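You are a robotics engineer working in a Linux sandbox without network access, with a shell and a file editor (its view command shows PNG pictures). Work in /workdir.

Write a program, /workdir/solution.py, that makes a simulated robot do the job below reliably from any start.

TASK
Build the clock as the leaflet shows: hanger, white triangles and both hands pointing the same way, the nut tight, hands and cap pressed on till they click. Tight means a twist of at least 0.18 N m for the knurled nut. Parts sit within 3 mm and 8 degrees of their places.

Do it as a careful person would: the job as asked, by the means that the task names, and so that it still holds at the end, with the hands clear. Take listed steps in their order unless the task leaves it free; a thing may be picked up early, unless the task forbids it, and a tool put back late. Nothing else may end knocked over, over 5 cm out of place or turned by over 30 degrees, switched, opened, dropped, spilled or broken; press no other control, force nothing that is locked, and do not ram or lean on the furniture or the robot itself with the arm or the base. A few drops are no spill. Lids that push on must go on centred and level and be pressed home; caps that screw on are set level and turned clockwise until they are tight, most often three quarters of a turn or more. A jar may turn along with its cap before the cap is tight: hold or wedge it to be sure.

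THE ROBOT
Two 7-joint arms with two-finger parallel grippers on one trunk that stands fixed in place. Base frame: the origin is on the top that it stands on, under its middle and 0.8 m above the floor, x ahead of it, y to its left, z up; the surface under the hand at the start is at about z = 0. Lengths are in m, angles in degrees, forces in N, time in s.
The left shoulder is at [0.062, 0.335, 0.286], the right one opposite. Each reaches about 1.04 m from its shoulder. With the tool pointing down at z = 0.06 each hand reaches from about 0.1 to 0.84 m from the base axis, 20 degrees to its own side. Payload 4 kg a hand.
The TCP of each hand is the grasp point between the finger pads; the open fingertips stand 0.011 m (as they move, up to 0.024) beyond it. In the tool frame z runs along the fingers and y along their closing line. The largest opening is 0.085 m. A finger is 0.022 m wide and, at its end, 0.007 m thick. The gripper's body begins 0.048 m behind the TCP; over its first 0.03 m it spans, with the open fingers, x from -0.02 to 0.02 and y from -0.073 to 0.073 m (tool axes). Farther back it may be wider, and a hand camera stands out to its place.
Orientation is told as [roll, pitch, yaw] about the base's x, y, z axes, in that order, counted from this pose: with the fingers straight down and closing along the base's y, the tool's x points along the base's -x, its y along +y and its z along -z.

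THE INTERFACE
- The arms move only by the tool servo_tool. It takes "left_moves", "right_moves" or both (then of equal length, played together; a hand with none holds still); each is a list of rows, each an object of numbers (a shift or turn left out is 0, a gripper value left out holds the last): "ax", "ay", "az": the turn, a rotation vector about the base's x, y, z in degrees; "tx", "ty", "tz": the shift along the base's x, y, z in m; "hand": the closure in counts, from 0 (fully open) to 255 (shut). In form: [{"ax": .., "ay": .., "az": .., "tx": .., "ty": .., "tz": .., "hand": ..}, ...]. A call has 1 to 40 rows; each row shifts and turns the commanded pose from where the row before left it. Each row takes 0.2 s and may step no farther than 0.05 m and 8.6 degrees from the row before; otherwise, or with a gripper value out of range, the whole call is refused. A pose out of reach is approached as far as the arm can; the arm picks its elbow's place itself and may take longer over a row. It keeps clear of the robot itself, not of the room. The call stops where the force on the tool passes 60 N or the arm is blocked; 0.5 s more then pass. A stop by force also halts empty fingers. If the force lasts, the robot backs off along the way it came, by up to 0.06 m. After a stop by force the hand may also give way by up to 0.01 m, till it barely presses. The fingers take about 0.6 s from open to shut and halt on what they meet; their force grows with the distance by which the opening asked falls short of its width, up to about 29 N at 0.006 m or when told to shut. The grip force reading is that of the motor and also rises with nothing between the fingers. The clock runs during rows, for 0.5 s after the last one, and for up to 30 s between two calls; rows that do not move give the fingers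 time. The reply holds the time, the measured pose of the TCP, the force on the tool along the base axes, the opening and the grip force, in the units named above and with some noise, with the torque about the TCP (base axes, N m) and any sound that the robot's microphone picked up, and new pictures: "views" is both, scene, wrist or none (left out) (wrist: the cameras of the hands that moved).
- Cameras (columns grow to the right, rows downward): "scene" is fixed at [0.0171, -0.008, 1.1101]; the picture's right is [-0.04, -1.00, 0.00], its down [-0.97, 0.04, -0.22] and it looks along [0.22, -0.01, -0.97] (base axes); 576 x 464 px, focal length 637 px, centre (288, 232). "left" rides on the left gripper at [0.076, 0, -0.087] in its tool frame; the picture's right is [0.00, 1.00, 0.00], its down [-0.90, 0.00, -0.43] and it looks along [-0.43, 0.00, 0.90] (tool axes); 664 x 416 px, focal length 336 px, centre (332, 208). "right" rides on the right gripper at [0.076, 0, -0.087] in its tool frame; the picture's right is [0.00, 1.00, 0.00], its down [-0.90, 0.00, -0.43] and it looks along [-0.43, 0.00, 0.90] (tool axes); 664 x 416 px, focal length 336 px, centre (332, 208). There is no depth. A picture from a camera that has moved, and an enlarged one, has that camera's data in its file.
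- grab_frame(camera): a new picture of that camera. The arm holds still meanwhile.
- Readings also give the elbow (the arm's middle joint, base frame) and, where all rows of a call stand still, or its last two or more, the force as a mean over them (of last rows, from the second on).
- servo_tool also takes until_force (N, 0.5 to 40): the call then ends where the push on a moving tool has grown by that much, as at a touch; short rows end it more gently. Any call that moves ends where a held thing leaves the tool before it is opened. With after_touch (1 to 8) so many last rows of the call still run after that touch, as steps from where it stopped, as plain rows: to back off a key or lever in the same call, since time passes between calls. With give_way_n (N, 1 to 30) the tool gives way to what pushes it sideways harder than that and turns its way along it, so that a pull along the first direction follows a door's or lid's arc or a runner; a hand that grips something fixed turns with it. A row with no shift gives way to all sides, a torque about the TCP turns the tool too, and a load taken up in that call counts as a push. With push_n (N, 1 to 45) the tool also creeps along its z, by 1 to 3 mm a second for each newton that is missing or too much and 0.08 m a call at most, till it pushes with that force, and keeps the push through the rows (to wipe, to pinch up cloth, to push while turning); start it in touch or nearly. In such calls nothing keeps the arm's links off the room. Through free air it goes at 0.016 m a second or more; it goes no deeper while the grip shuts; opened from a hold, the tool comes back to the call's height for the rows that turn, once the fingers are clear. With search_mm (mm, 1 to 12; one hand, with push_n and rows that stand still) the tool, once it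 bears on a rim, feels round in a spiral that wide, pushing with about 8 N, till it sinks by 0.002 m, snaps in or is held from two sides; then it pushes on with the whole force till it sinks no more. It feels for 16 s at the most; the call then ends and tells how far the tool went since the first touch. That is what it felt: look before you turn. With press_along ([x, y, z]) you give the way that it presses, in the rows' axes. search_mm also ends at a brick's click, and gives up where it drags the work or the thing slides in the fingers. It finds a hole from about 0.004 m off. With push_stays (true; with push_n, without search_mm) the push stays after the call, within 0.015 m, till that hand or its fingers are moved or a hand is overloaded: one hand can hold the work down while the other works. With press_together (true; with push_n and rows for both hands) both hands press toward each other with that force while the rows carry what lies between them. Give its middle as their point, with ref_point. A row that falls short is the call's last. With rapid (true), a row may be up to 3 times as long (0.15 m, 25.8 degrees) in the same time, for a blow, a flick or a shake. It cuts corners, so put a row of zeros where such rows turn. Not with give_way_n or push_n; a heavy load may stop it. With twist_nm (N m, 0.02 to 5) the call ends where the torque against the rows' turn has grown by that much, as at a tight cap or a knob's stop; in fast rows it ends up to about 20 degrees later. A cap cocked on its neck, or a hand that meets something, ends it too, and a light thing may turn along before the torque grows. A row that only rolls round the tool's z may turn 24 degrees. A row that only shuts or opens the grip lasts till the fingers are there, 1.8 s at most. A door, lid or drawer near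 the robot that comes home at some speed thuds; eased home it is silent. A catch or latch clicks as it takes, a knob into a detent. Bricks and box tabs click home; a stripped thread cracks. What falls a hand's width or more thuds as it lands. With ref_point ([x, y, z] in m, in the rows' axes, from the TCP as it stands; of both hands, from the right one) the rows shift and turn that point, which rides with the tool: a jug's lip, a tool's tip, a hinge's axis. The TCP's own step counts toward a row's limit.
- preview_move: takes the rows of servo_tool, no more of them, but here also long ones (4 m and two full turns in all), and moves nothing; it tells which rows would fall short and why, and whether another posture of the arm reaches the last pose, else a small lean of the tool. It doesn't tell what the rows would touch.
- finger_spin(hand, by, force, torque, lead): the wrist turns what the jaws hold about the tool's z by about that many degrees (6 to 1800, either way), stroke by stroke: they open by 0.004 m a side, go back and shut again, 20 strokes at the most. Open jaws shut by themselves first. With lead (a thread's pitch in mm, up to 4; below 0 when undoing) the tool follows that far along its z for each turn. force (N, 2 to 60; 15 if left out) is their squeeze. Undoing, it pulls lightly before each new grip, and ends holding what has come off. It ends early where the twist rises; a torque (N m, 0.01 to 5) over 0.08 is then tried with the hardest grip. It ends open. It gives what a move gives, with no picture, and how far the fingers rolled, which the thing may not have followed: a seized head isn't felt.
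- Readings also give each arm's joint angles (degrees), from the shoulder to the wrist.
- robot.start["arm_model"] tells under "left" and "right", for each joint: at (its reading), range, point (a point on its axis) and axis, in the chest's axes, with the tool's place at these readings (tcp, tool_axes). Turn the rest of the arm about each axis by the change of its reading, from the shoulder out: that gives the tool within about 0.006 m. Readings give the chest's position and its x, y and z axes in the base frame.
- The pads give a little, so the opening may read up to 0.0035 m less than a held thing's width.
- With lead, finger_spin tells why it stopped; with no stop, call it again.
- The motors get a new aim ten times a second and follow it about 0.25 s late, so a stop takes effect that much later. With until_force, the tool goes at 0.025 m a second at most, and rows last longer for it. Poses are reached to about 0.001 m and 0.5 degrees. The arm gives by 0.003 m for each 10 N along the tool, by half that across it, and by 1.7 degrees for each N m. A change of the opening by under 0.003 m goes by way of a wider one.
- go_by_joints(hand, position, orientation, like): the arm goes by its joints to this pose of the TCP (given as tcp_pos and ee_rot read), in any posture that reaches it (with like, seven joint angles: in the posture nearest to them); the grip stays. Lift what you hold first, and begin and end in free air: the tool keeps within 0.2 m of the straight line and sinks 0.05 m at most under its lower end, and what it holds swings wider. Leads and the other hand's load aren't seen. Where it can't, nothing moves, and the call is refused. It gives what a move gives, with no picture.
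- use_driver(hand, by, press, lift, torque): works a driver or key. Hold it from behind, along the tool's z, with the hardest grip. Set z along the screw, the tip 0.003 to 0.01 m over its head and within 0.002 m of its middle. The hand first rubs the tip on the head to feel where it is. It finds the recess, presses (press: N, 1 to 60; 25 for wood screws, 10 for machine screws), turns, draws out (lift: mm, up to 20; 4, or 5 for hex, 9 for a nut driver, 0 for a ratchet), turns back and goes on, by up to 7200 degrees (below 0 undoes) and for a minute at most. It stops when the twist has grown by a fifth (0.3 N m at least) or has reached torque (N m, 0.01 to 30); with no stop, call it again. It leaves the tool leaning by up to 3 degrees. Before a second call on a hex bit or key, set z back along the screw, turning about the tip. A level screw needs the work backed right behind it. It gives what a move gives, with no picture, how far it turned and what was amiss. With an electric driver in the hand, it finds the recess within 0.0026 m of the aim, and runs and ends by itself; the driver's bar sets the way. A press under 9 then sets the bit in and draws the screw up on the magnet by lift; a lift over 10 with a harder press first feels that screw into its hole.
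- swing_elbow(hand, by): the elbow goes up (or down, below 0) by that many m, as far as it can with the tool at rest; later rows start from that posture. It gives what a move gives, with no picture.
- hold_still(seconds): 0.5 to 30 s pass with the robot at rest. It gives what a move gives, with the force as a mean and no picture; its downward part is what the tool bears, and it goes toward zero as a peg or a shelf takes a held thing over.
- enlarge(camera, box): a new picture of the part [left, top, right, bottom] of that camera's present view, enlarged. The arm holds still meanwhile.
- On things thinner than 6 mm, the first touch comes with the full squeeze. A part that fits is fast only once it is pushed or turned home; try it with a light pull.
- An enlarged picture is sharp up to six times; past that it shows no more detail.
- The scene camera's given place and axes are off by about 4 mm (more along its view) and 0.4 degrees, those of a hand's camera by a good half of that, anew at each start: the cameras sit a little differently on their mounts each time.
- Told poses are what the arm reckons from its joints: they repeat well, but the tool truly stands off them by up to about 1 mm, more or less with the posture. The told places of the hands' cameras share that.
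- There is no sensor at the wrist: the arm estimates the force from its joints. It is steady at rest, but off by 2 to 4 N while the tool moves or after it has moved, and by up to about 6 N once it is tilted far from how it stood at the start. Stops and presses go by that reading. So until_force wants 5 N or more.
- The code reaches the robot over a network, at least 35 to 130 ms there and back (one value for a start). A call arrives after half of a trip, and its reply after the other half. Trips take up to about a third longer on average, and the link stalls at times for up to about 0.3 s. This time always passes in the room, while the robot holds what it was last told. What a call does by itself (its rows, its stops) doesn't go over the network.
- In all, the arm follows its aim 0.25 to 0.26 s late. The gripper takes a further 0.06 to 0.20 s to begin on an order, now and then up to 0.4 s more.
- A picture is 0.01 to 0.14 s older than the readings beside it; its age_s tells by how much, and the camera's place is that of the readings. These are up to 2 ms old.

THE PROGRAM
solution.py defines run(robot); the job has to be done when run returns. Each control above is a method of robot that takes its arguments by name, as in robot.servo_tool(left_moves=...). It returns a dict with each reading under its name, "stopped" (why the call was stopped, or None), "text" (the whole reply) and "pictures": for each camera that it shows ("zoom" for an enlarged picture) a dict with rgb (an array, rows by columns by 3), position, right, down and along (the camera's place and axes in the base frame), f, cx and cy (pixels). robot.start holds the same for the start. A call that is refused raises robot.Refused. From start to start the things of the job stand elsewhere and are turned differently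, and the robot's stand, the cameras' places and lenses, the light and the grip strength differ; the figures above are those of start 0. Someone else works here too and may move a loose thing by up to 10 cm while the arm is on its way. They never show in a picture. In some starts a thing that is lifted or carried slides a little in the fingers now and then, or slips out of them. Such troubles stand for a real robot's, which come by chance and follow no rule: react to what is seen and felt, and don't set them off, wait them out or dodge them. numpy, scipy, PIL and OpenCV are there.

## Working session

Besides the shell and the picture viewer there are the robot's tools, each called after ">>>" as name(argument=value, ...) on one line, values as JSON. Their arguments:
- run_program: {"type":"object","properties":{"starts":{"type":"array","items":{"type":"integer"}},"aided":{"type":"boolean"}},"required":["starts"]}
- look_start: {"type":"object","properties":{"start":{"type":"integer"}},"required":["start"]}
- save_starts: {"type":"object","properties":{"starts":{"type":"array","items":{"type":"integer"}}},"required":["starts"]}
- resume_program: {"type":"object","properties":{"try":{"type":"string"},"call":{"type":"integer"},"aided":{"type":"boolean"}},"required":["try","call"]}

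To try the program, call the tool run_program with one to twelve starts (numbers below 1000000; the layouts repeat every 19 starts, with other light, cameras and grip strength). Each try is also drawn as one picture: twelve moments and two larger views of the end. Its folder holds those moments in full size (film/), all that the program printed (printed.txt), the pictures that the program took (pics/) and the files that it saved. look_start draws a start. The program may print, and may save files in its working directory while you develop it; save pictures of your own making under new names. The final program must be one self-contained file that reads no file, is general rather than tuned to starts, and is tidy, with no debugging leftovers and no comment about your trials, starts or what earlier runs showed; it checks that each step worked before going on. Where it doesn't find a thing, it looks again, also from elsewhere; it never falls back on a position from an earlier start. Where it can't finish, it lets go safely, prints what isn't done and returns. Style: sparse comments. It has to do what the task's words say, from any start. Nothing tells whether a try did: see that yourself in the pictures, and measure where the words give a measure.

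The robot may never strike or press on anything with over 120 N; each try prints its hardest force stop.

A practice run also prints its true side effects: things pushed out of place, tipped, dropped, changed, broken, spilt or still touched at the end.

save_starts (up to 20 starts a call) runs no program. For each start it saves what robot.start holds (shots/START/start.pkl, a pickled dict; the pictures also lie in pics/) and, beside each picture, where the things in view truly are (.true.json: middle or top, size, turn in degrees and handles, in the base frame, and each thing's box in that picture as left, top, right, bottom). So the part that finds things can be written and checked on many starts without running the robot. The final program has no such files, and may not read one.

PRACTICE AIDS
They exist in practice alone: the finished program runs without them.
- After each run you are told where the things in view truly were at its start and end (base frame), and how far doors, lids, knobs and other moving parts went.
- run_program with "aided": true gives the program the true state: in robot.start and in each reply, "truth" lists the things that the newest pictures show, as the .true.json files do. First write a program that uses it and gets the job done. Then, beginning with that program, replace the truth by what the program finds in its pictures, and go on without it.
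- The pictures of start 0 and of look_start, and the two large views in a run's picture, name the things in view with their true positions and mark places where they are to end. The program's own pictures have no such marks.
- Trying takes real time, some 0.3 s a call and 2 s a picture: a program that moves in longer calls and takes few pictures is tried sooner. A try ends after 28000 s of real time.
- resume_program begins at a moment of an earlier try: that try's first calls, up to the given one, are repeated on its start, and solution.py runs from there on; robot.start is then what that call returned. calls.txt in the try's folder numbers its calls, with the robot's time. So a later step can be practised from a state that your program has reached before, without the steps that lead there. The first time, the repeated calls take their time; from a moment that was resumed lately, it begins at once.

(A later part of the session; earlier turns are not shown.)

>>> run_program(starts=[5,6,10,12])

```text
start 5: the program ran to its end; ended at 1045 s after 546 calls; force stops 0; side effects: none; picture: runs/024_start5/film.png
truly, at the start (base frame, m): clock hanger middle [0.453, -0.095, 0.018], turned 0.0 degrees; rubber washer middle [0.217, 0.02, 0.019], turned -90.0 degrees; poured clock face middle [0.4, 0.14, 0.062], turned -90.0 degrees; steel washer middle [0.217, -0.045, 0.018], turned -90.0 degrees; hour stud middle [0.156, -0.214, 0.008], turned 118.0 degrees; hour stud middle [0.425, -0.154, 0.017], turned -50.0 degrees; hour stud middle [0.357, -0.16, 0.017], turned 33.0 degrees; hour stud middle [0.158, -0.248, 0.008], turned -67.0 degrees; knurled nut middle [0.13, 0.098, 0.005], turned -60.0 degrees; hour hand middle [0.182, 0.218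, 0.014], turned 78.0 degrees; minute hand middle [0.4, 0.007, 0.014], turned -6.0 degrees; centre cap middle [0.298, 0.04, 0.015], turned 41.0 degrees; cup of magenta paint middle [0.416, -0.322, 0.024], turned -90.0 degrees; cup of white paint middle [0.328, -0.336, 0.024], turned -50.0 degrees; cup of yellow paint middle [0.435, -0.425, 0.024], turned -160.0 degrees; tub lid middle [0.617, -0.354, 0.005], turned -90.0 degrees
truly, at the end (base frame, m): poured clock face middle [0.335, -0.061, 0.062], turned -91.0 degrees; steel washer middle [0.335, -0.061, 0.066], turned -72.0 degrees; hour stud middle [0.165, -0.291, 0.007], turned 106.0 degrees; hour stud middle [0.411, -0.064, 0.017], turned -169.0 degrees; hour stud middle [0.277, -0.06, 0.067], turned 18.0 degrees; hour stud middle [0.326, -0.133, 0.073], turned 42.0 degrees; knurled nut middle [0.335, -0.06, 0.071], turned -118.0 degrees; hour hand middle [0.182, 0.218, 0.014], turned 78.0 degrees; minute hand middle [0.296, 0.217, 0.014], turned -50.0 degrees; centre cap middle [0.254, 0.14, 0.015], turned 20.0 degrees; wet coaster middle [0.285, 0.585, 0.063], turned 70.0 degrees; wet coaster middle [0.295, 0.455, 0.063], turned 110.0 degrees; cup of black paint middle [0.235, -0.445, 0.043], turned -90.0 degrees; yoghurt pot middle [0.285, 0.585, 0.03], turned 30.0 degrees; yoghurt pot middle [0.295, 0.455, 0.03], turned 30.0 degrees; kitchen scale tare button middle [0.204, -0.675, 0.019], slid to -0.0 (shut 0.0, open 0.002)
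truly, parts that move: blower switch slides from 0 (shut) to 9 (open) mm: 0 at the start, 0 to 0 on the way, 0 at the end; kitchen scale tare button slides from 0 (shut) to 2 (open) mm: -0 at the start, -0 to -0 on the way, -0 at the end
FAILED stud 4 Failed('the stud could not be picked up')

start 6: the program ran to its end; ended at 379 s after 221 calls; force stops 0; side effects: none; picture: runs/024_start6/film.png
truly, at the start (base frame, m): clock hanger middle [0.453, -0.045, 0.018], turned 0.0 degrees; rubber washer middle [0.217, 0.07, 0.019], turned -90.0 degrees; poured clock face middle [0.4, 0.19, 0.062], turned -90.0 degrees; steel washer middle [0.217, 0.005, 0.018], turned -90.0 degrees; hour stud middle [0.474, -0.141, 0.017], turned -20.0 degrees; hour stud middle [0.351, -0.126, 0.017], turned 14.0 degrees; hour stud middle [0.269, 0.13, 0.017], turned 97.0 degrees; hour stud middle [0.351, 0.086, 0.017], turned -78.0 degrees; knurled nut middle [0.182, -0.11, 0.014], turned 151.0 degrees; hour hand middle [0.129, -0.055, 0.005], turned 99.0 degrees; minute hand middle [0.146, 0.201, 0.005], turned -125.0 degrees; centre cap middle [0.377, -0.213, 0.015], turned -4.0 degrees; clock leaflet middle [0.595, 0.05, 0.133], turned -90.0 degrees; clock kit board middle [0.335, 0.04, 0.03], turned -90.0 degrees; clock movement middle [0.335, -0.01, 0.07], turned -90.0 degrees; cup of magenta paint middle [0.416, -0.272, 0.024], turned -90.0 degrees
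truly, at the end (base frame, m): clock hanger middle [0.359, -0.01, 0.054], turned -90.0 degrees; rubber washer middle [0.335, -0.009, 0.057], turned -118.0 degrees; poured clock face middle [0.336, -0.009, 0.062], turned -90.0 degrees; steel washer middle [0.335, -0.01, 0.066], turned -30.0 degrees; hour stud middle [0.474, -0.141, 0.017], turned -20.0 degrees; hour stud middle [0.416, -0.13, 0.017], turned -6.0 degrees; hour stud middle [0.269, 0.13, 0.017], turned 97.0 degrees; hour stud middle [0.256, 0.191, 0.017], turned -76.0 degrees; knurled nut middle [0.182, -0.11, 0.014], turned 151.0 degrees; hour hand middle [0.129, -0.055, 0.005], turned 99.0 degrees; minute hand middle [0.146, 0.201, 0.005], turned -125.0 degrees; centre cap middle [0.377, -0.213, 0.015], turned -4.0 degrees; wet coaster middle [0.295, 0.505, 0.063], turned 110.0 degrees; wet coaster middle [0.285, 0.635, 0.063], turned 70.0 degrees; yoghurt pot middle [0.295, 0.505, 0.03], turned 30.0 degrees; kitchen scale tare button middle [0.204, -0.625, 0.019], slid to -0.0 (shut 0.0, open 0.002)
truly, parts that move: kitchen scale tare button slides from 0 (shut) to 2 (open) mm: -0 at the start, -0 to -0 on the way, -0 at the end; blower switch slides from 0 (shut) to 9 (open) mm: 0 at the start, 0 to 0 on the way, 0 at the end
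FAILED knurled nut Failed('the knurled nut lies where no hand can take it')

start 10: the program ran to its end; ended at 1105 s after 630 calls; force stops 0; side effects: none; picture: runs/024_start10/film.png
truly, at the start (base frame, m): clock hanger middle [0.453, 0.005, 0.018], turned 0.0 degrees; rubber washer middle [0.217, 0.12, 0.019], turned -90.0 degrees; poured clock face middle [0.4, 0.24, 0.062], turned -90.0 degrees; steel washer middle [0.217, 0.055, 0.018], turned -90.0 degrees; hour stud middle [0.262, -0.184, 0.008], turned -5.0 degrees; hour stud middle [0.417, -0.11, 0.017], turned -33.0 degrees; hour stud middle [0.3, -0.066, 0.017], turned 49.0 degrees; hour stud middle [0.185, -0.129, 0.017], turned 63.0 degrees; knurled nut middle [0.112, -0.009, 0.005], turned 59.0 degrees; hour hand middle [0.213, 0.181, 0.014], turned -18.0 degrees; minute hand middle [0.061, 0.132, 0.005], turned 141.0 degrees; centre cap middle [0.474, 0.099, 0.015], turned -52.0 degrees; clock leaflet middle [0.595, 0.1, 0.133], turned -90.0 degrees; clock movement middle [0.335, 0.04, 0.07], turned -90.0 degrees; clock kit board middle [0.335, 0.09, 0.03], turned -90.0 degrees; cup of magenta paint middle [0.416, -0.222, 0.024], turned -90.0 degrees
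truly, at the end (base frame, m): clock hanger middle [0.357, 0.041, 0.054], turned -90.0 degrees; rubber washer middle [0.334, 0.041, 0.057], turned 134.0 degrees; poured clock face middle [0.334, 0.042, 0.062], turned -89.0 degrees; steel washer middle [0.334, 0.041, 0.066], turned -47.0 degrees; hour stud middle [0.495, 0.107, 0.013], turned -129.0 degrees; hour stud middle [0.494, 0.076, 0.014], turned -66.0 degrees; hour stud middle [0.495, -0.054, 0.015], turned 36.0 degrees; hour stud middle [0.276, 0.041, 0.067], turned 91.0 degrees; knurled nut middle [0.334, 0.041, 0.071], turned 69.0 degrees; hour hand middle [0.35, 0.041, 0.082], turned -90.0 degrees; minute hand middle [0.361, 0.041, 0.093], turned -90.0 degrees; centre cap middle [0.334, 0.042, 0.105], turned -149.0 degrees; wet coaster middle [0.295, 0.555, 0.063], turned 110.0 degrees; kitchen scale tare button middle [0.204, -0.575, 0.019], slid to -0.0 (shut 0.0, open 0.002); yoghurt pot middle [0.295, 0.555, 0.03], turned 30.0 degrees; kitchen scale middle [0.29, -0.52, 0.009], turned -90.0 degrees
truly, parts that move: blower switch slides from 0 (shut) to 9 (open) mm: 0 at the start, 0 to 0 on the way, 0 at the end; kitchen scale tare button slides from 0 (shut) to 2 (open) mm: -0 at the start, -0 to -0 on the way, -0 at the end
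all done 1097.9 2563

start 12: the program ran to its end; ended at 302 s after 194 calls; force stops 0; side effects: none; picture: runs/024_start12/film.png
truly, at the start (base frame, m): clock hanger middle [0.453, -0.095, 0.018], turned 0.0 degrees; rubber washer middle [0.217, 0.02, 0.019], turned -90.0 degrees; poured clock face middle [0.4, 0.14, 0.062], turned -90.0 degrees; steel washer middle [0.217, -0.045, 0.018], turned -90.0 degrees; hour stud middle [0.129, -0.163, 0.008], turned -1.0 degrees; hour stud middle [0.446, -0.2, 0.017], turned -31.0 degrees; hour stud middle [0.428, -0.039, 0.017], turned 84.0 degrees; hour stud middle [0.214, -0.181, 0.017], turned 162.0 degrees; knurled nut middle [0.303, 0.057, 0.014], turned 144.0 degrees; hour hand middle [0.02, 0.119, 0.005], turned -10.0 degrees; minute hand middle [0.123, -0.069, 0.005], turned -155.0 degrees; centre cap middle [0.134, 0.013, 0.006], turned -167.0 degrees; clock movement middle [0.335, -0.06, 0.07], turned -90.0 degrees; clock kit board middle [0.335, -0.01, 0.03], turned -90.0 degrees; clock leaflet middle [0.595, 0.0, 0.133], turned -90.0 degrees; cup of magenta paint middle [0.416, -0.322, 0.024], turned -90.0 degrees
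truly, at the end (base frame, m): clock hanger middle [0.353, -0.06, 0.067], turned -93.0 degrees; rubber washer middle [0.217, 0.02, 0.019], turned -90.0 degrees; poured clock face middle [0.4, 0.14, 0.062], turned -90.0 degrees; steel washer middle [0.217, -0.045, 0.018], turned -90.0 degrees; hour stud middle [0.129, -0.163, 0.008], turned -1.0 degrees; hour stud middle [0.446, -0.2, 0.017], turned -31.0 degrees; hour stud middle [0.428, -0.039, 0.017], turned 84.0 degrees; hour stud middle [0.214, -0.181, 0.017], turned 162.0 degrees; knurled nut middle [0.303, 0.057, 0.014], turned 144.0 degrees; hour hand middle [0.02, 0.119, 0.005], turned -10.0 degrees; minute hand middle [0.123, -0.069, 0.005], turned -155.0 degrees; centre cap middle [0.134, 0.013, 0.006], turned -167.0 degrees; wet coaster middle [0.295, 0.455, 0.063], turned 110.0 degrees; cup of black paint middle [0.235, -0.445, 0.043], turned -90.0 degrees; yoghurt pot middle [0.295, 0.455, 0.03], turned 30.0 degrees; kitchen scale tare button middle [0.204, -0.675, 0.019], slid to -0.0 (shut 0.0, open 0.002)
truly, parts that move: blower switch slides from 0 (shut) to 9 (open) mm: 0 at the start, 0 to 0 on the way, 0 at the end; kitchen scale tare button slides from 0 (shut) to 2 (open) mm: -0 at the start, -0 to -0 on the way, -0 at the end
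FAILED hanger Failed('the hanger is nowhere to be seen')
```

```bash
cd /workdir; ls; wc -l src/*
```

```text
__pycache__
build.sh
core.py
dat.py
dev.py
devtail.py
ed.py
known.pkl
lay.py
lg.sh
mkset.py
mont.py
mounts.pkl
pics
runs
shots
solution.py
src
st.py
start0
t_id.py
tl.py
truth.py
v
vt.py
   86 src/a_base.py
  308 src/b_fit.py
  142 src/b_kit.py
  253 src/c_arm.py
  284 src/d_bench.py
  323 src/e_hands.py
  450 src/f_job.py
 1846 total
```

```bash
cd /workdir; cat src/f_job.py
```

```text
# ---------------------------------------------------------------- the job

BUSH_TOP, HOUR_SHAFT_TOP, SHAFT_TOP = .0773, .089, .103
NUDGES = [(0, 0), (1, 0), (-1, 0), (0, 1), (0, -1), (1.8, 0), (-1.8, 0), (1, 1.3), (-1, -1.3), (-1, 1.3), (1, -1.3)]


class Builder(Hands):
    def __init__(self, robot):
        super().__init__(robot)
        self.shaft = {}
        self.target = MOVEMENT

    def steps(self):
        return [('finding the parts', self.survey),
                ('hanger', lambda: self.stack(HANGER, MOVEMENT_TOP, BUSH_TOP)),
                ('rubber washer', lambda: self.stack(RUBBER, .055, BUSH_TOP)),
                ('clearing round the movement', self.clear_the_way),
                ('face', self.fit_face),
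                ('steel washer', lambda: self.stack(STEEL, FACE_TOP, BUSH_TOP)),
                ('knurled nut', lambda: self.stack(NUT, .074, BUSH_TOP)),
                ('tightening the nut', self.tighten),
                *((f'stud {i + 1}', lambda hole=hole: self.plug(hole)) for i, hole in enumerate(STUD_HOLES)),
                ('hour hand', lambda: self.stack(HOUR, .0775, HOUR_SHAFT_TOP)),
                ('minute hand', lambda: self.stack(MINUTE, .089, SHAFT_TOP)),
                ('cap', lambda: self.stack(CAP, .099, SHAFT_TOP))]

    # getting to know the bench

    def survey(self):
        self.link.move_together({arm: (at_height(arm.p, max(arm.p[2], .36)), arm.R) for arm in self.arms})
        for arm in self.arms:
            self.use(arm)
            self.bench = self.bench or Bench(self.find_movement(arm))
            self.calibrate(arm, self.bench.frame)
            if arm is self.arms[0]:
                self.bench = Bench(self.shaft[arm])
            for x, yaw, lean in ((.17, 0, 8), (.39, 180, 0)):
                if self.perch(arm, vec(x, .19 * arm.side, .335), [yaw], lean):
                    self.bench.clutter.carve(self.scan(arm, LOOSE), self.bench.board)
        for part in self.bench.parts: print('  part', part.kind.name, part.pose.p.round(4), round(part.pose.tilt), round(part.support, 2))  #dbg

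    def find_movement(self, arm):
        for x, y, yaw in ((.37, 0, 180), (.37, .15, 180), (.37, -.12, 180), (.27, .1, 0), (.3, -.1, 0)):
            if not self.perch(arm, vec(x, y, .335), [yaw]):
                continue
            view = self.look(arm)
            for p in sorted(blobs(view, ['dark'], (1200, 5500), (.04, .1), MOVEMENT_TOP), key=lambda p: abs(p[1])):
                close = self.look(arm, p, .11)
                spins = [Pose(p, turn(Z, a)) for a in range(0, 360, 6)]
                fit = refine([close], MOVEMENT, sweep(close, MOVEMENT, spins, .02, .001)[0][1], (9, 9, 9, .3, .3, 5))
                print(f'   movement {p.round(3)} {fit.pose.p.round(3)} s{fit.support:.2f}')  #dbg
                if fit.support > .55 and fit.gain > 25:
                    return Pose(at_height(fit.pose.p, 0), fit.pose.upright().R)
        raise Failed('the movement is nowhere to be seen')

    def calibrate(self, arm, frame):
        """Learns how the camera sits on the hand, from views of the movement from opposite sides and from above."""
        top = frame @ Pose(MOVEMENT_TOP * Z)
        views, poses = [], []
        for turned in (0, 25, -25):
            for back, yaw in ((.07, 180), (0, 180), (0, 0)):
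                R = frame.R @ tool(yaw + turned)
                p = top.p + .105 * Z - back * R[:, 0]
                if self.travel(arm, p, R):
                    self.link.call('hold_still', seconds=1)
                    at_rest = arm.pose
                    view = self.look(arm, top(vec(.008, 0, .012)), .078)
                    arm.brackets.append(at_rest.inverse() @ view.told)
                    fit = refine([view], MOVEMENT, sweep(view, MOVEMENT, [top], .014)[0][1], (12, 12, 12, .3, .3, 5))
                    if fit.support > .5:
                        views.append(view)
                        poses.append(fit.pose)
            if len(views) >= 3:
                arm.mount, top = calibrate(views, MOVEMENT, poses)
                self.shaft[arm] = Pose(at_height(top.p, 0), top.R)
                print('  mount', (arm.mount * [1e3, 1e3, 1e3, 1, 1, 1]).round(2), top.p.round(4), round(top.yaw, 2), [(b.p * 1e3).round(1) for b in arm.brackets])  #dbg
                return
        raise Failed(f'the {arm.name} camera cannot make out the movement')

    def clear_the_way(self):
        """Moves the loose parts that the face would put out of reach."""
        home = self.bench.seat(FACE_BOTTOM)
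        for _ in range(12):
            covered = next((part for part in self.bench.parts if not part.placed and part.kind in LOOSE
                            and not self.stays_in_reach(part, home)), None)
            if covered is None:
                return
            self.move_aside(covered)

    def stays_in_reach(self, part, face):
        beside = block(face, 0, 0, .072, .105, -1, 1, True).distance(part.middle[None])[0]
        if not .012 < beside < .06:
            return beside > .012
        now, later = (plan_grasp(self.bench, self.arms, part, face=pose) for pose in (self.bench.face, face))
        return now is None or later is not None and later.cost < now.cost + 2

    # putting parts in their places

    def stack(self, kind, seat, entry):
        """Puts a part over the shaft; seat is the height it comes to rest at, entry that of the tight spot."""
        def sight(arm):
            top = self.shaft[arm] @ Pose(MOVEMENT_TOP * Z)
            view = self.look(arm, top.p + (.025 if self.target is MOVEMENT else .04) * Z,
                             .075 if self.target is MOVEMENT else .04)
            start = sweep(view, self.target, [top], .008, .0003)[0][1]
            fit = refine([view], self.target, start, (3, 3, .1, 0, 0, 2 * (self.target is MOVEMENT)), (.6, .4, .25, .2))
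            print(f'   shaft {((fit.pose.p - top.p) * 1e3).round(2)} yaw {fit.pose.yaw:.2f} s{fit.support:.2f}')  #dbg
            DEBUG('shaft', view, self.target, fit)  #dbg
            if fit.support > .45:
                self.move_shaft(arm, fit.pose)
            return self.shaft[arm] @ Pose(seat * Z)

        self.install(kind, self.bench.seat(seat), entry, sight)
        if kind in (HOUR, MINUTE):
            self.target = shaft_above(seat + kind.height, hub=True)

    def move_shaft(self, arm, top):
        """The movement has play in its cradle and the board can slide, so the newest sight of the shaft holds."""
        change = Pose(at_height(top.p, 0), top.R) @ self.shaft[arm].inverse()
        self.shaft = {a: change @ pose for a, pose in self.shaft.items()}
        self.bench.frame = Pose(change(self.bench.frame.p), self.bench.frame.R)

    def plug(self, hole):
        def sight(arm):
            guess = self.bench.face @ Pose(hole)
            return self.see_hole(arm, self.bench.face, hole) or guess

        self.install(STUD, self.bench.face @ Pose(hole), FACE_TOP, sight)

    def install(self, kind, goal, entry, sight):
        for _ in range(5):
            try:
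                arm, held = self.fetch(kind, goal)
                spin = self.best_spin(arm, kind, held, goal)
                place = goal @ spin @ held.inverse()
                above = place.p + (SHAFT_TOP + .014 - goal.p[2]) * Z
                aside = place.R @ vec(-.05, .03 * bool(kind.length), 0)
                if not any(self.travel(arm, above + share * aside, place.R) for share in (1, .5)):
                    self.set_down(arm, kind, held)
                    continue
                goal = sight(arm)
                if self.insert(arm, kind, held, goal @ spin, entry) and self.confirm(arm, kind, goal):
                    return
            except Slipped:
                self.recover(kind)
        raise Failed(f'the {kind.name} would not go into its place')

    def best_spin(self, arm, kind, held, goal):
        """How a round part is best turned about its axis for putting it in."""
        solids, options = self.bench.things(), []
        for spin in range(0, 360, 360 if kind.length else 15):
            spin = Pose(0 * Z, turn(Z, spin))
            place = goal @ spin @ held.inverse()
            cost = sum(effort(arm, place.p + d, place.R)[0] for d in (0 * Z, .05 * Z - .05 * place.R[:, 0]))
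            cost += min(5, crowding(self.bench, solids, Pose(place.p + .005 * Z, place.R), kind.width + .008, goal.p))
            if kind is NUT:
                cost += abs(wrap(place.yaw - self.first_stroke(arm))) / 20
            options.append((cost, spin))
        return min(options, key=lambda o: o[0])[1]

    def insert(self, arm, kind, held, goal, entry):
        """Lowers the held part to its seat and lets go; if it catches, tries again a little to one side."""
        clear = (SHAFT_TOP if entry > FACE_TOP else FACE_TOP) + .008
        for nudge in NUDGES:
            held = self.in_hand(arm, kind, held)
            place = goal @ held.inverse()
            tips = held.local(vec(0, 0, tip_length(kind.width)))
            if angle(-place.axis, Z) > 16 or not kind.tips - .003 < tips[2] < kind.grip[1] + .001 or abs(tips[0]) > .012:
                break
            p = place.p + place.R @ vec(*nudge, 0) / 1000
            rise = max(0, -tips[2]) if kind in (HANGER, STEEL) else 0
            if nudge == NUDGES[0]:
                arm.line(at_height(p, arm.aim[2]), place.R)
                arm.trim()
                if clear > entry + .009:
                    creep({arm: Pose(p + (clear - goal.p[2]) * Z, place.R)}, steps=[0])
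            creep({arm: Pose(p + (entry + .0015 - goal.p[2]) * Z, place.R)})
            self.check_grip(arm)
            heard, off = len(self.link.sounds), arm.p - p  #dbg
            heard = len(self.link.sounds)
            entered = arm.stir_down(.0068 if kind in (HANGER, RUBBER, STEEL) else .0045, .0008)
            print(f'   stir {entered} from {(off[:2] * 1e3).round(2)} at {(arm.p - p + goal.p - entry * Z)[2] * 1e3:.1f} F {arm.force} gap {arm.gap}')  #dbg
            way = arm.aim[2] - p[2] - rise
            arm.touch_down(-(way + .003) * Z, expected=way - .0015)
            short = arm.p[2] - p[2] - rise
            print(f'   insert {nudge} short {short * 1e3:.1f} rise {rise * 1e3:.1f} off {((arm.p - p)[:2] * 1e3).round(2)} F {arm.force} gap {arm.gap} {self.link.sounds[heard:]}')  #dbg
            if short < .002 or arm.gap < arm.least_gap:
                if kind in (HOUR, MINUTE, CAP) and not self.link.sounds[heard:] and short < .002:
                    arm.touch_down(-.004 * Z, 6, step=.001)
                    print(f'   press short {(arm.p[2] - p[2]) * 1e3:.1f} F {arm.force} {self.link.sounds[heard:]}')  #dbg
                arm.shift(.0008 * Z)
                if kind is NUT and angle(-place.axis, Z) < 3:
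                    self.spin_nut(arm, 360)
                self.let_go(arm, kind.width + .009, at_height(arm.aim, .15))
                return True
            arm.line(at_height(arm.aim, p[2] + entry + .009 - goal.p[2]))
        arm.line(at_height(arm.aim, place.p[2] + SHAFT_TOP + .014 - goal.p[2]))
        self.set_down(arm, kind, held)
        return False

    def seated(self, arm, kind, goal):
        """Looks whether the part lies level and fully down in its place; if so, gives its pose."""
        middle = goal(kind.middle + kind.length / 3 * X)
        arm.line(at_height(middle, goal.p[2] + .075) + .012 * arm.aim_R[:, 0] * (1, 1, 0))
        view = self.look(arm, middle, .05 + .7 * kind.length)
        fits, spin, play = [], 4 * bool(kind.length), .9 if kind.height < .005 else .4
        for lift in (0, .004, .008, .012, .02):
            poses = [Pose(goal.p + lift * Z, goal.R @ turn(Z, a)) for a in range(-2 * spin, 2 * spin + 1, 2)]
            fits.append(refine([view], kind.shape, sweep(view, kind.shape, poses, play / 1000, .0003)[0][1],
                               (play, play, .3, .3, .3, spin), (1, .8, .6, .4, .25, .25)))
        fit = max(fits, key=lambda f: f.support + .08 * (f is fits[0]))
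        off, askew = goal.local(fit.pose.p), wrap(fit.pose.yaw - goal.yaw)
        print(f'  seated {kind.name} off {(off * 1e3).round(1)} yaw {askew:.1f} tilt {fit.pose.tilt:.1f}', np.round([f.support for f in fits], 2))  #dbg
        DEBUG('seated', view, kind.shape, fit)  #dbg
        return fit.pose if fit is fits[0] and fit.support > .4 and norm(off) < .003 and abs(askew) < 6 else None

    def tamp(self, arm, kind, goal):
        """Works a washer that hangs on the bush down, with a fingertip on either side of the shaft."""
        arm.set_gap(.0115)
        R = align(arm.aim_R[:, 2], -Z) @ arm.aim_R
        over = at_height(goal.p, BUSH_TOP + kind.height + .003 + tip_length(.0115))
        if self.travel(arm, at_height(over, .16), R) and creep({arm: Pose(over, R)}, steps=(.03, .006, 0)):
            arm.stir_down(.007, .0014)
            arm.touch_down((goal.p[2] - BUSH_TOP + .002) * Z)
        arm.line(at_height(arm.aim, .15))
        arm.set_gap(kind.width + .015)

    def confirm(self, arm, kind, goal):
        pose = self.seated(arm, kind, goal)
        if not pose and kind in (RUBBER, STEEL):
            self.tamp(arm, kind, goal)
            pose = self.seated(arm, kind, goal)
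        if pose:
            self.note(Part(kind, pose, placed=True))
            return True
        view = self.look(arm, goal(kind.middle) + .008 * Z, .07 + kind.length)
        fit = self.recognise(view, kind, goal(kind.middle) + .008 * Z, .025)
        if fit.support > .5:
            self.note(Part(kind, fit.pose, fit.support))
        return False

    # the face

    def see_face(self, arm):
        """Finds the face from above, first near where it was and then farther off."""
        bench = self.bench
        for height, span, radius, spins in ((.24, .19, .015, range(-18, 19, 3)), (.36, .5, .13, range(0, 360, 6))):
            if not self.perch(arm, at_height(bench.face.p, height), bench.frame.yaw + vec(0, 180, 25, 155)):
                continue
            view = self.look(arm, bench.face.p, span)
            levels = [bench.face.p[2]] if radius < .1 else (FACE_BOTTOM, BOARD_TOP)
            fits = []
            for z in levels:
                poses = [Pose(at_height(bench.face.p, z), turn(Z, bench.face.yaw + a)) for a in spins]
                fits += [refine([view], FACE, pose, (5, 5, .2, .1, .1, 4), (3, 2, 1.5, 1, .6, .5))
                         for _, pose in sweep(view, FACE, poses, radius, .001 + radius / 80)[:3]]
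            fit = max(fits, key=lambda f: f.gain)
            print(f'  face {fit.pose.p.round(4)} yaw {fit.pose.yaw:.2f} s{fit.support:.2f}')  #dbg
            DEBUG('face', view, FACE, fit)  #dbg
            if fit.support > .6:
                bench.face = fit.pose.upright()
                return bench.face
        raise Failed('the face is nowhere to be seen')

    def clasp_pose(self, arm, face, out=0.0):
        """The half-open fingers as a V round one end of the face."""
        low = max(face.p[2] - .007, BOARD_TOP + .001) + tip_length(.04)
        return Pose(at_height(face(vec(0, arm.side * (.112 + out), 0)), low), face.R @ tool(-90 * arm.side))

    def see_hole(self, arm, face, hole):
        """The pose of one of the face's stud holes, or None if it isn't near where it should be."""
        guess, patch = face @ Pose(hole), face_patch(hole)
        view = self.look(arm, guess.p + .006 * Z, .055)
        near = refine([view], patch, sweep(view, patch, [guess], .008, .0004)[0][1], (2, 2, .1, 0, 0, .5))
        fit = refine([view], HOLE, near.pose, (1, 1, .1, 0, 0, 0), (.5, .4, .3, .2))
        print(f'   hole {arm.name} {((near.pose.p - guess.p) * 1e3).round(2)} s{near.support:.2f} {((fit.pose.p - near.pose.p) * 1e3).round(2)} s{fit.support:.2f}')  #dbg
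        DEBUG('hole', view, patch, Fit(fit.pose, fit.support))  #dbg
        return None if near.support < .45 else fit.pose if fit.support > .6 else near.pose

    def fit_face(self):
        bench = self.bench
        for _ in range(4):
            face = self.see_face(self.use(self.arms[0]))
            home = bench.seat(FACE_BOTTOM)
            if norm(face.p - home.p) < .003 and abs(wrap(face.yaw - home.yaw)) < 15:
                self.target = shaft_above(.075)
                return
            if self.clasp(face):
                self.carry_face(face)
        raise Failed('the face would not go onto the shaft')

    def clasp(self, face):
        for arm in self.arms:
            arm.set_gap(.04)
            wide = self.clasp_pose(arm, face, .009)
            if not self.travel(arm, at_height(wide.p, .14), wide.R):
                raise Failed('the face lies where the two hands cannot clasp it')
        ends = {arm: self.see_hole(arm, face, .088 * arm.side * Y) for arm in self.arms}
        if not all(ends.values()):
            return False
        own = {arm: Pose(face.p + (end.p - face(.088 * arm.side * Y)) * (1, 1, 0), face.R) for arm, end in ends.items()}
        creep({arm: self.clasp_pose(arm, own[arm], .009) for arm in own}, steps=(.022, 0))
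        before = {arm: arm.force for arm in own}
        for squeeze in (.003, .004, .005, .006):
            poses = {arm: self.clasp_pose(arm, own[arm], -squeeze) for arm in own}
            self.link.move_together({arm: (pose.p, pose.R) for arm, pose in poses.items()}, .003)
            force = np.mean([arm.side * (arm.force - before[arm]) @ face.R[:, 1] for arm in own])
            print(f'   squeeze {squeeze} {force:.1f}', [arm.force - before[arm] for arm in own])  #dbg
            if force > 8:
                break
        return True

    def carry_face(self, face):
        arms, grip_z = self.arms, np.mean([arm.p[2] for arm in self.arms]) - face.p[2]
        high = SHAFT_TOP + .009
        home = self.bench.seat(high) @ Pose(0 * Z, turn(Z, FACE_LEAD))
        swing = wrap(home.yaw - face.yaw)
        stops = [Pose(face.p + .008 * Z, face.R), Pose(at_height(face.p, high), face.R)]
        stops += [Pose(stops[1].p + t * (home.p - stops[1].p), turn(Z, t * swing) @ face.R)
                  for t in np.linspace(0, 1, math.ceil(abs(swing) / 8) + 2)[1:]]
        for stop in stops:
            change, face = stop @ face.inverse(), stop
            self.link.move_together({arm: (change(arm.aim), change.R @ arm.aim_R) for arm in arms}, .02)
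        across, shifts = home.R[:, 1], {}
        for arm in arms:
            end = self.see_hole(arm, face, .088 * arm.side * Y) or face @ Pose(.088 * arm.side * Y)
            shifts[arm] = (self.shaft[arm].p + .088 * arm.side * across - end.p) * (1, 1, 0)
        common = np.mean([shift @ across for shift in shifts.values()])
        shifts = {arm: shift + across * (common - shift @ across) for arm, shift in shifts.items()}
        print('   shifts', [(s * 1e3).round(2) for s in shifts.values()])  #dbg
        self.lower_face({arm: arm.p + shifts[arm] for arm in arms}, across, grip_z)
        outward = {arm: arm.aim + .014 * arm.side * home.R[:, 1] for arm in arms}
        self.link.move_together({arm: (p, arm.aim_R) for arm, p in outward.items()}, .004)
        self.link.move_together({arm: (at_height(p, .16), arm.aim_R) for arm, p in outward.items()})
        self.bench.face = Pose(at_height(home.p, FACE_BOTTOM), home.R)

    def lower_face(self, places, across, grip_z):
        """places: where the hands must be, seen from above, for the face's hole to be over the shaft."""
        arms = self.arms
        for nudge in NUDGES:
            wanted = {arm: p + vec(*nudge, 0) / 1000 for arm, p in places.items()}
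            for z in ((SHAFT_TOP + .004, BUSH_TOP + .008) if nudge == NUDGES[0] else ()) + (BUSH_TOP + .005, BUSH_TOP + .0015):
                errors = {arm: wanted[arm] - arm.p for arm in arms}
                common = np.mean([e @ across for e in errors.values()])
                self.link.move_together({arm: (at_height(arm.aim + .85 * (e + across * (common - e @ across)), z + grip_z),
                                               arm.aim_R) for arm, e in errors.items()}, .01)
            for _ in range(2):
                self.link.move_together({arm: (at_height(arm.aim, FACE_BOTTOM - .002 + grip_z), arm.aim_R) for arm in arms},
                                        until_force=6)
                short = np.mean([arm.p[2] for arm in arms]) - grip_z - FACE_BOTTOM
                print(f'   lower {nudge} short {short * 1e3:.1f}', [((arm.p - wanted[arm])[:2] * 1e3).round(2) for arm in arms], [arm.force for arm in arms])  #dbg
                if short < .002:
                    return
                if abs(short + FACE_BOTTOM - BUSH_TOP) < .003:
                    break
            self.link.move_together({arm: (at_height(arm.aim, BUSH_TOP + .008 + grip_z), arm.aim_R) for arm in arms})

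    # the nut

    def first_stroke(self, arm):
        """The tool's yaw from which a stroke swings the camera round the side that faces away from the other arm."""
        return self.bench.frame.yaw + (100 if arm.side > 0 else 20)

    def spin_nut(self, arm, by):
        reply = self.link.call('finger_spin', hand=arm.name, by=by, force=15, torque=.3, lead=1)
        print('   spin', re.findall(r'fingers rolled.*', reply['text'], re.S), arm.p, round(arm.pose.yaw), self.link.sounds[-2:])  #dbg
        arm.sync()
        return reply

    def brace_pose(self, arm, lean, out):
        """The open fingers as a V round one end of the face, leaning away from the shaft."""
        face = self.bench.face
        R = face.R @ tool(-90 * arm.side, -lean)
        corner = face(vec(0, arm.side * (.0918 - .007 * math.tan(math.radians(lean)) + out), -.007))
        return Pose(corner - R @ vec(-.011, 0, tip_length(.07)), R)

    def brace(self, arm, lean):
        arm.set_gap(.07)
        wide = self.brace_pose(arm, lean, .01)
        return (self.travel(arm, wide.p + .075 * Z, wide.R) and arm.line(wide.p)
                and arm.line(self.brace_pose(arm, lean, -.0015).p, step=.003))

    def unbrace(self, arm):
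        arm.shift(.012 * arm.side * self.bench.face.R[:, 1], step=.004)
        arm.shift(.075 * Z)

    def see_nut(self, arm, nut):
        """From straight above the shaft; the nut's height shows because the camera looks at a slant."""
        view = self.look(arm, nut.middle, .05)
        heights = [Pose(at_height(self.shaft[arm].p, z)) for z in np.arange(.064, .0791, .001)]
        fit = max((refine([view], NUT.shape, pose, (.5, .5, 2, .2, .2, 0))
                   for _, pose in sweep(view, NUT.shape, heights, .001, .0004)[:3]), key=lambda f: f.gain)
        print(f'   nut {fit.pose.p.round(4)} s{fit.support:.2f}')  #dbg
        DEBUG('nut', view, NUT.shape, fit)  #dbg
        if fit.support > .4:
            nut.pose = fit.pose

    def reach_nut(self, arm, nut):
        arm.set_gap(.036)
        R = tool(self.first_stroke(arm) - 180)
        if not self.travel(arm, at_height(self.shaft[arm].p, .15), R):
            raise Failed('the nut is out of reach')
        self.see_nut(arm, nut)
        creep({arm: Pose(at_height(self.shaft[arm].p, nut.pose.p[2] + .002 + tip_length(NUT.width)), R)}, steps=(.012, .004, 0))

    def tighten(self):
        nut = next(part for part in self.bench.parts if part.kind is NUT)
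        holder, lean = next((arm, lean) for lean in (33, 28, 23) for arm in sorted(self.arms, key=lambda a: not a.parked)
                            if all(arm.postures(pose.p, pose.R) and arm.postures(pose.p, pose.R)[0][0] < 1.2
                                   for pose in [self.brace_pose(arm, lean, 0)]))
        arm = self.use(self.other(holder))
        self.see_face(arm)
        print('  holder', holder.name, lean)  #dbg
        self.reach_nut(arm, nut)
        if not self.brace(holder, lean):
            raise Failed('the face cannot be held')
        for _ in range(4):
            if self.spin_nut(arm, 1800)['stopped']:
                break
        self.unbrace(holder)
        arm.line(at_height(arm.aim, .15))
        self.see_nut(arm, nut)
        self.use(arm)
        self.see_face(arm)

    def stand_clear(self):
        for arm in self.arms:
            arm.sync()
            if not arm.parked:
                arm.load = arm.load[:0]
                arm.line(at_height(arm.p, max(arm.p[2], .16)))
        for arm in self.arms:
            self.park(arm)


FACE_LEAD = 0


def run(robot):
    builder = Builder(robot)
    steps = builder.steps()
    for done, (name, step) in enumerate(steps):
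        try:
            step()
        except (Failed, robot.Refused) as failure:
            print(f'{failure}; not done:', ', '.join(name for name, _ in steps[done:]))
            break
        print('done:', name)
    builder.stand_clear()
```

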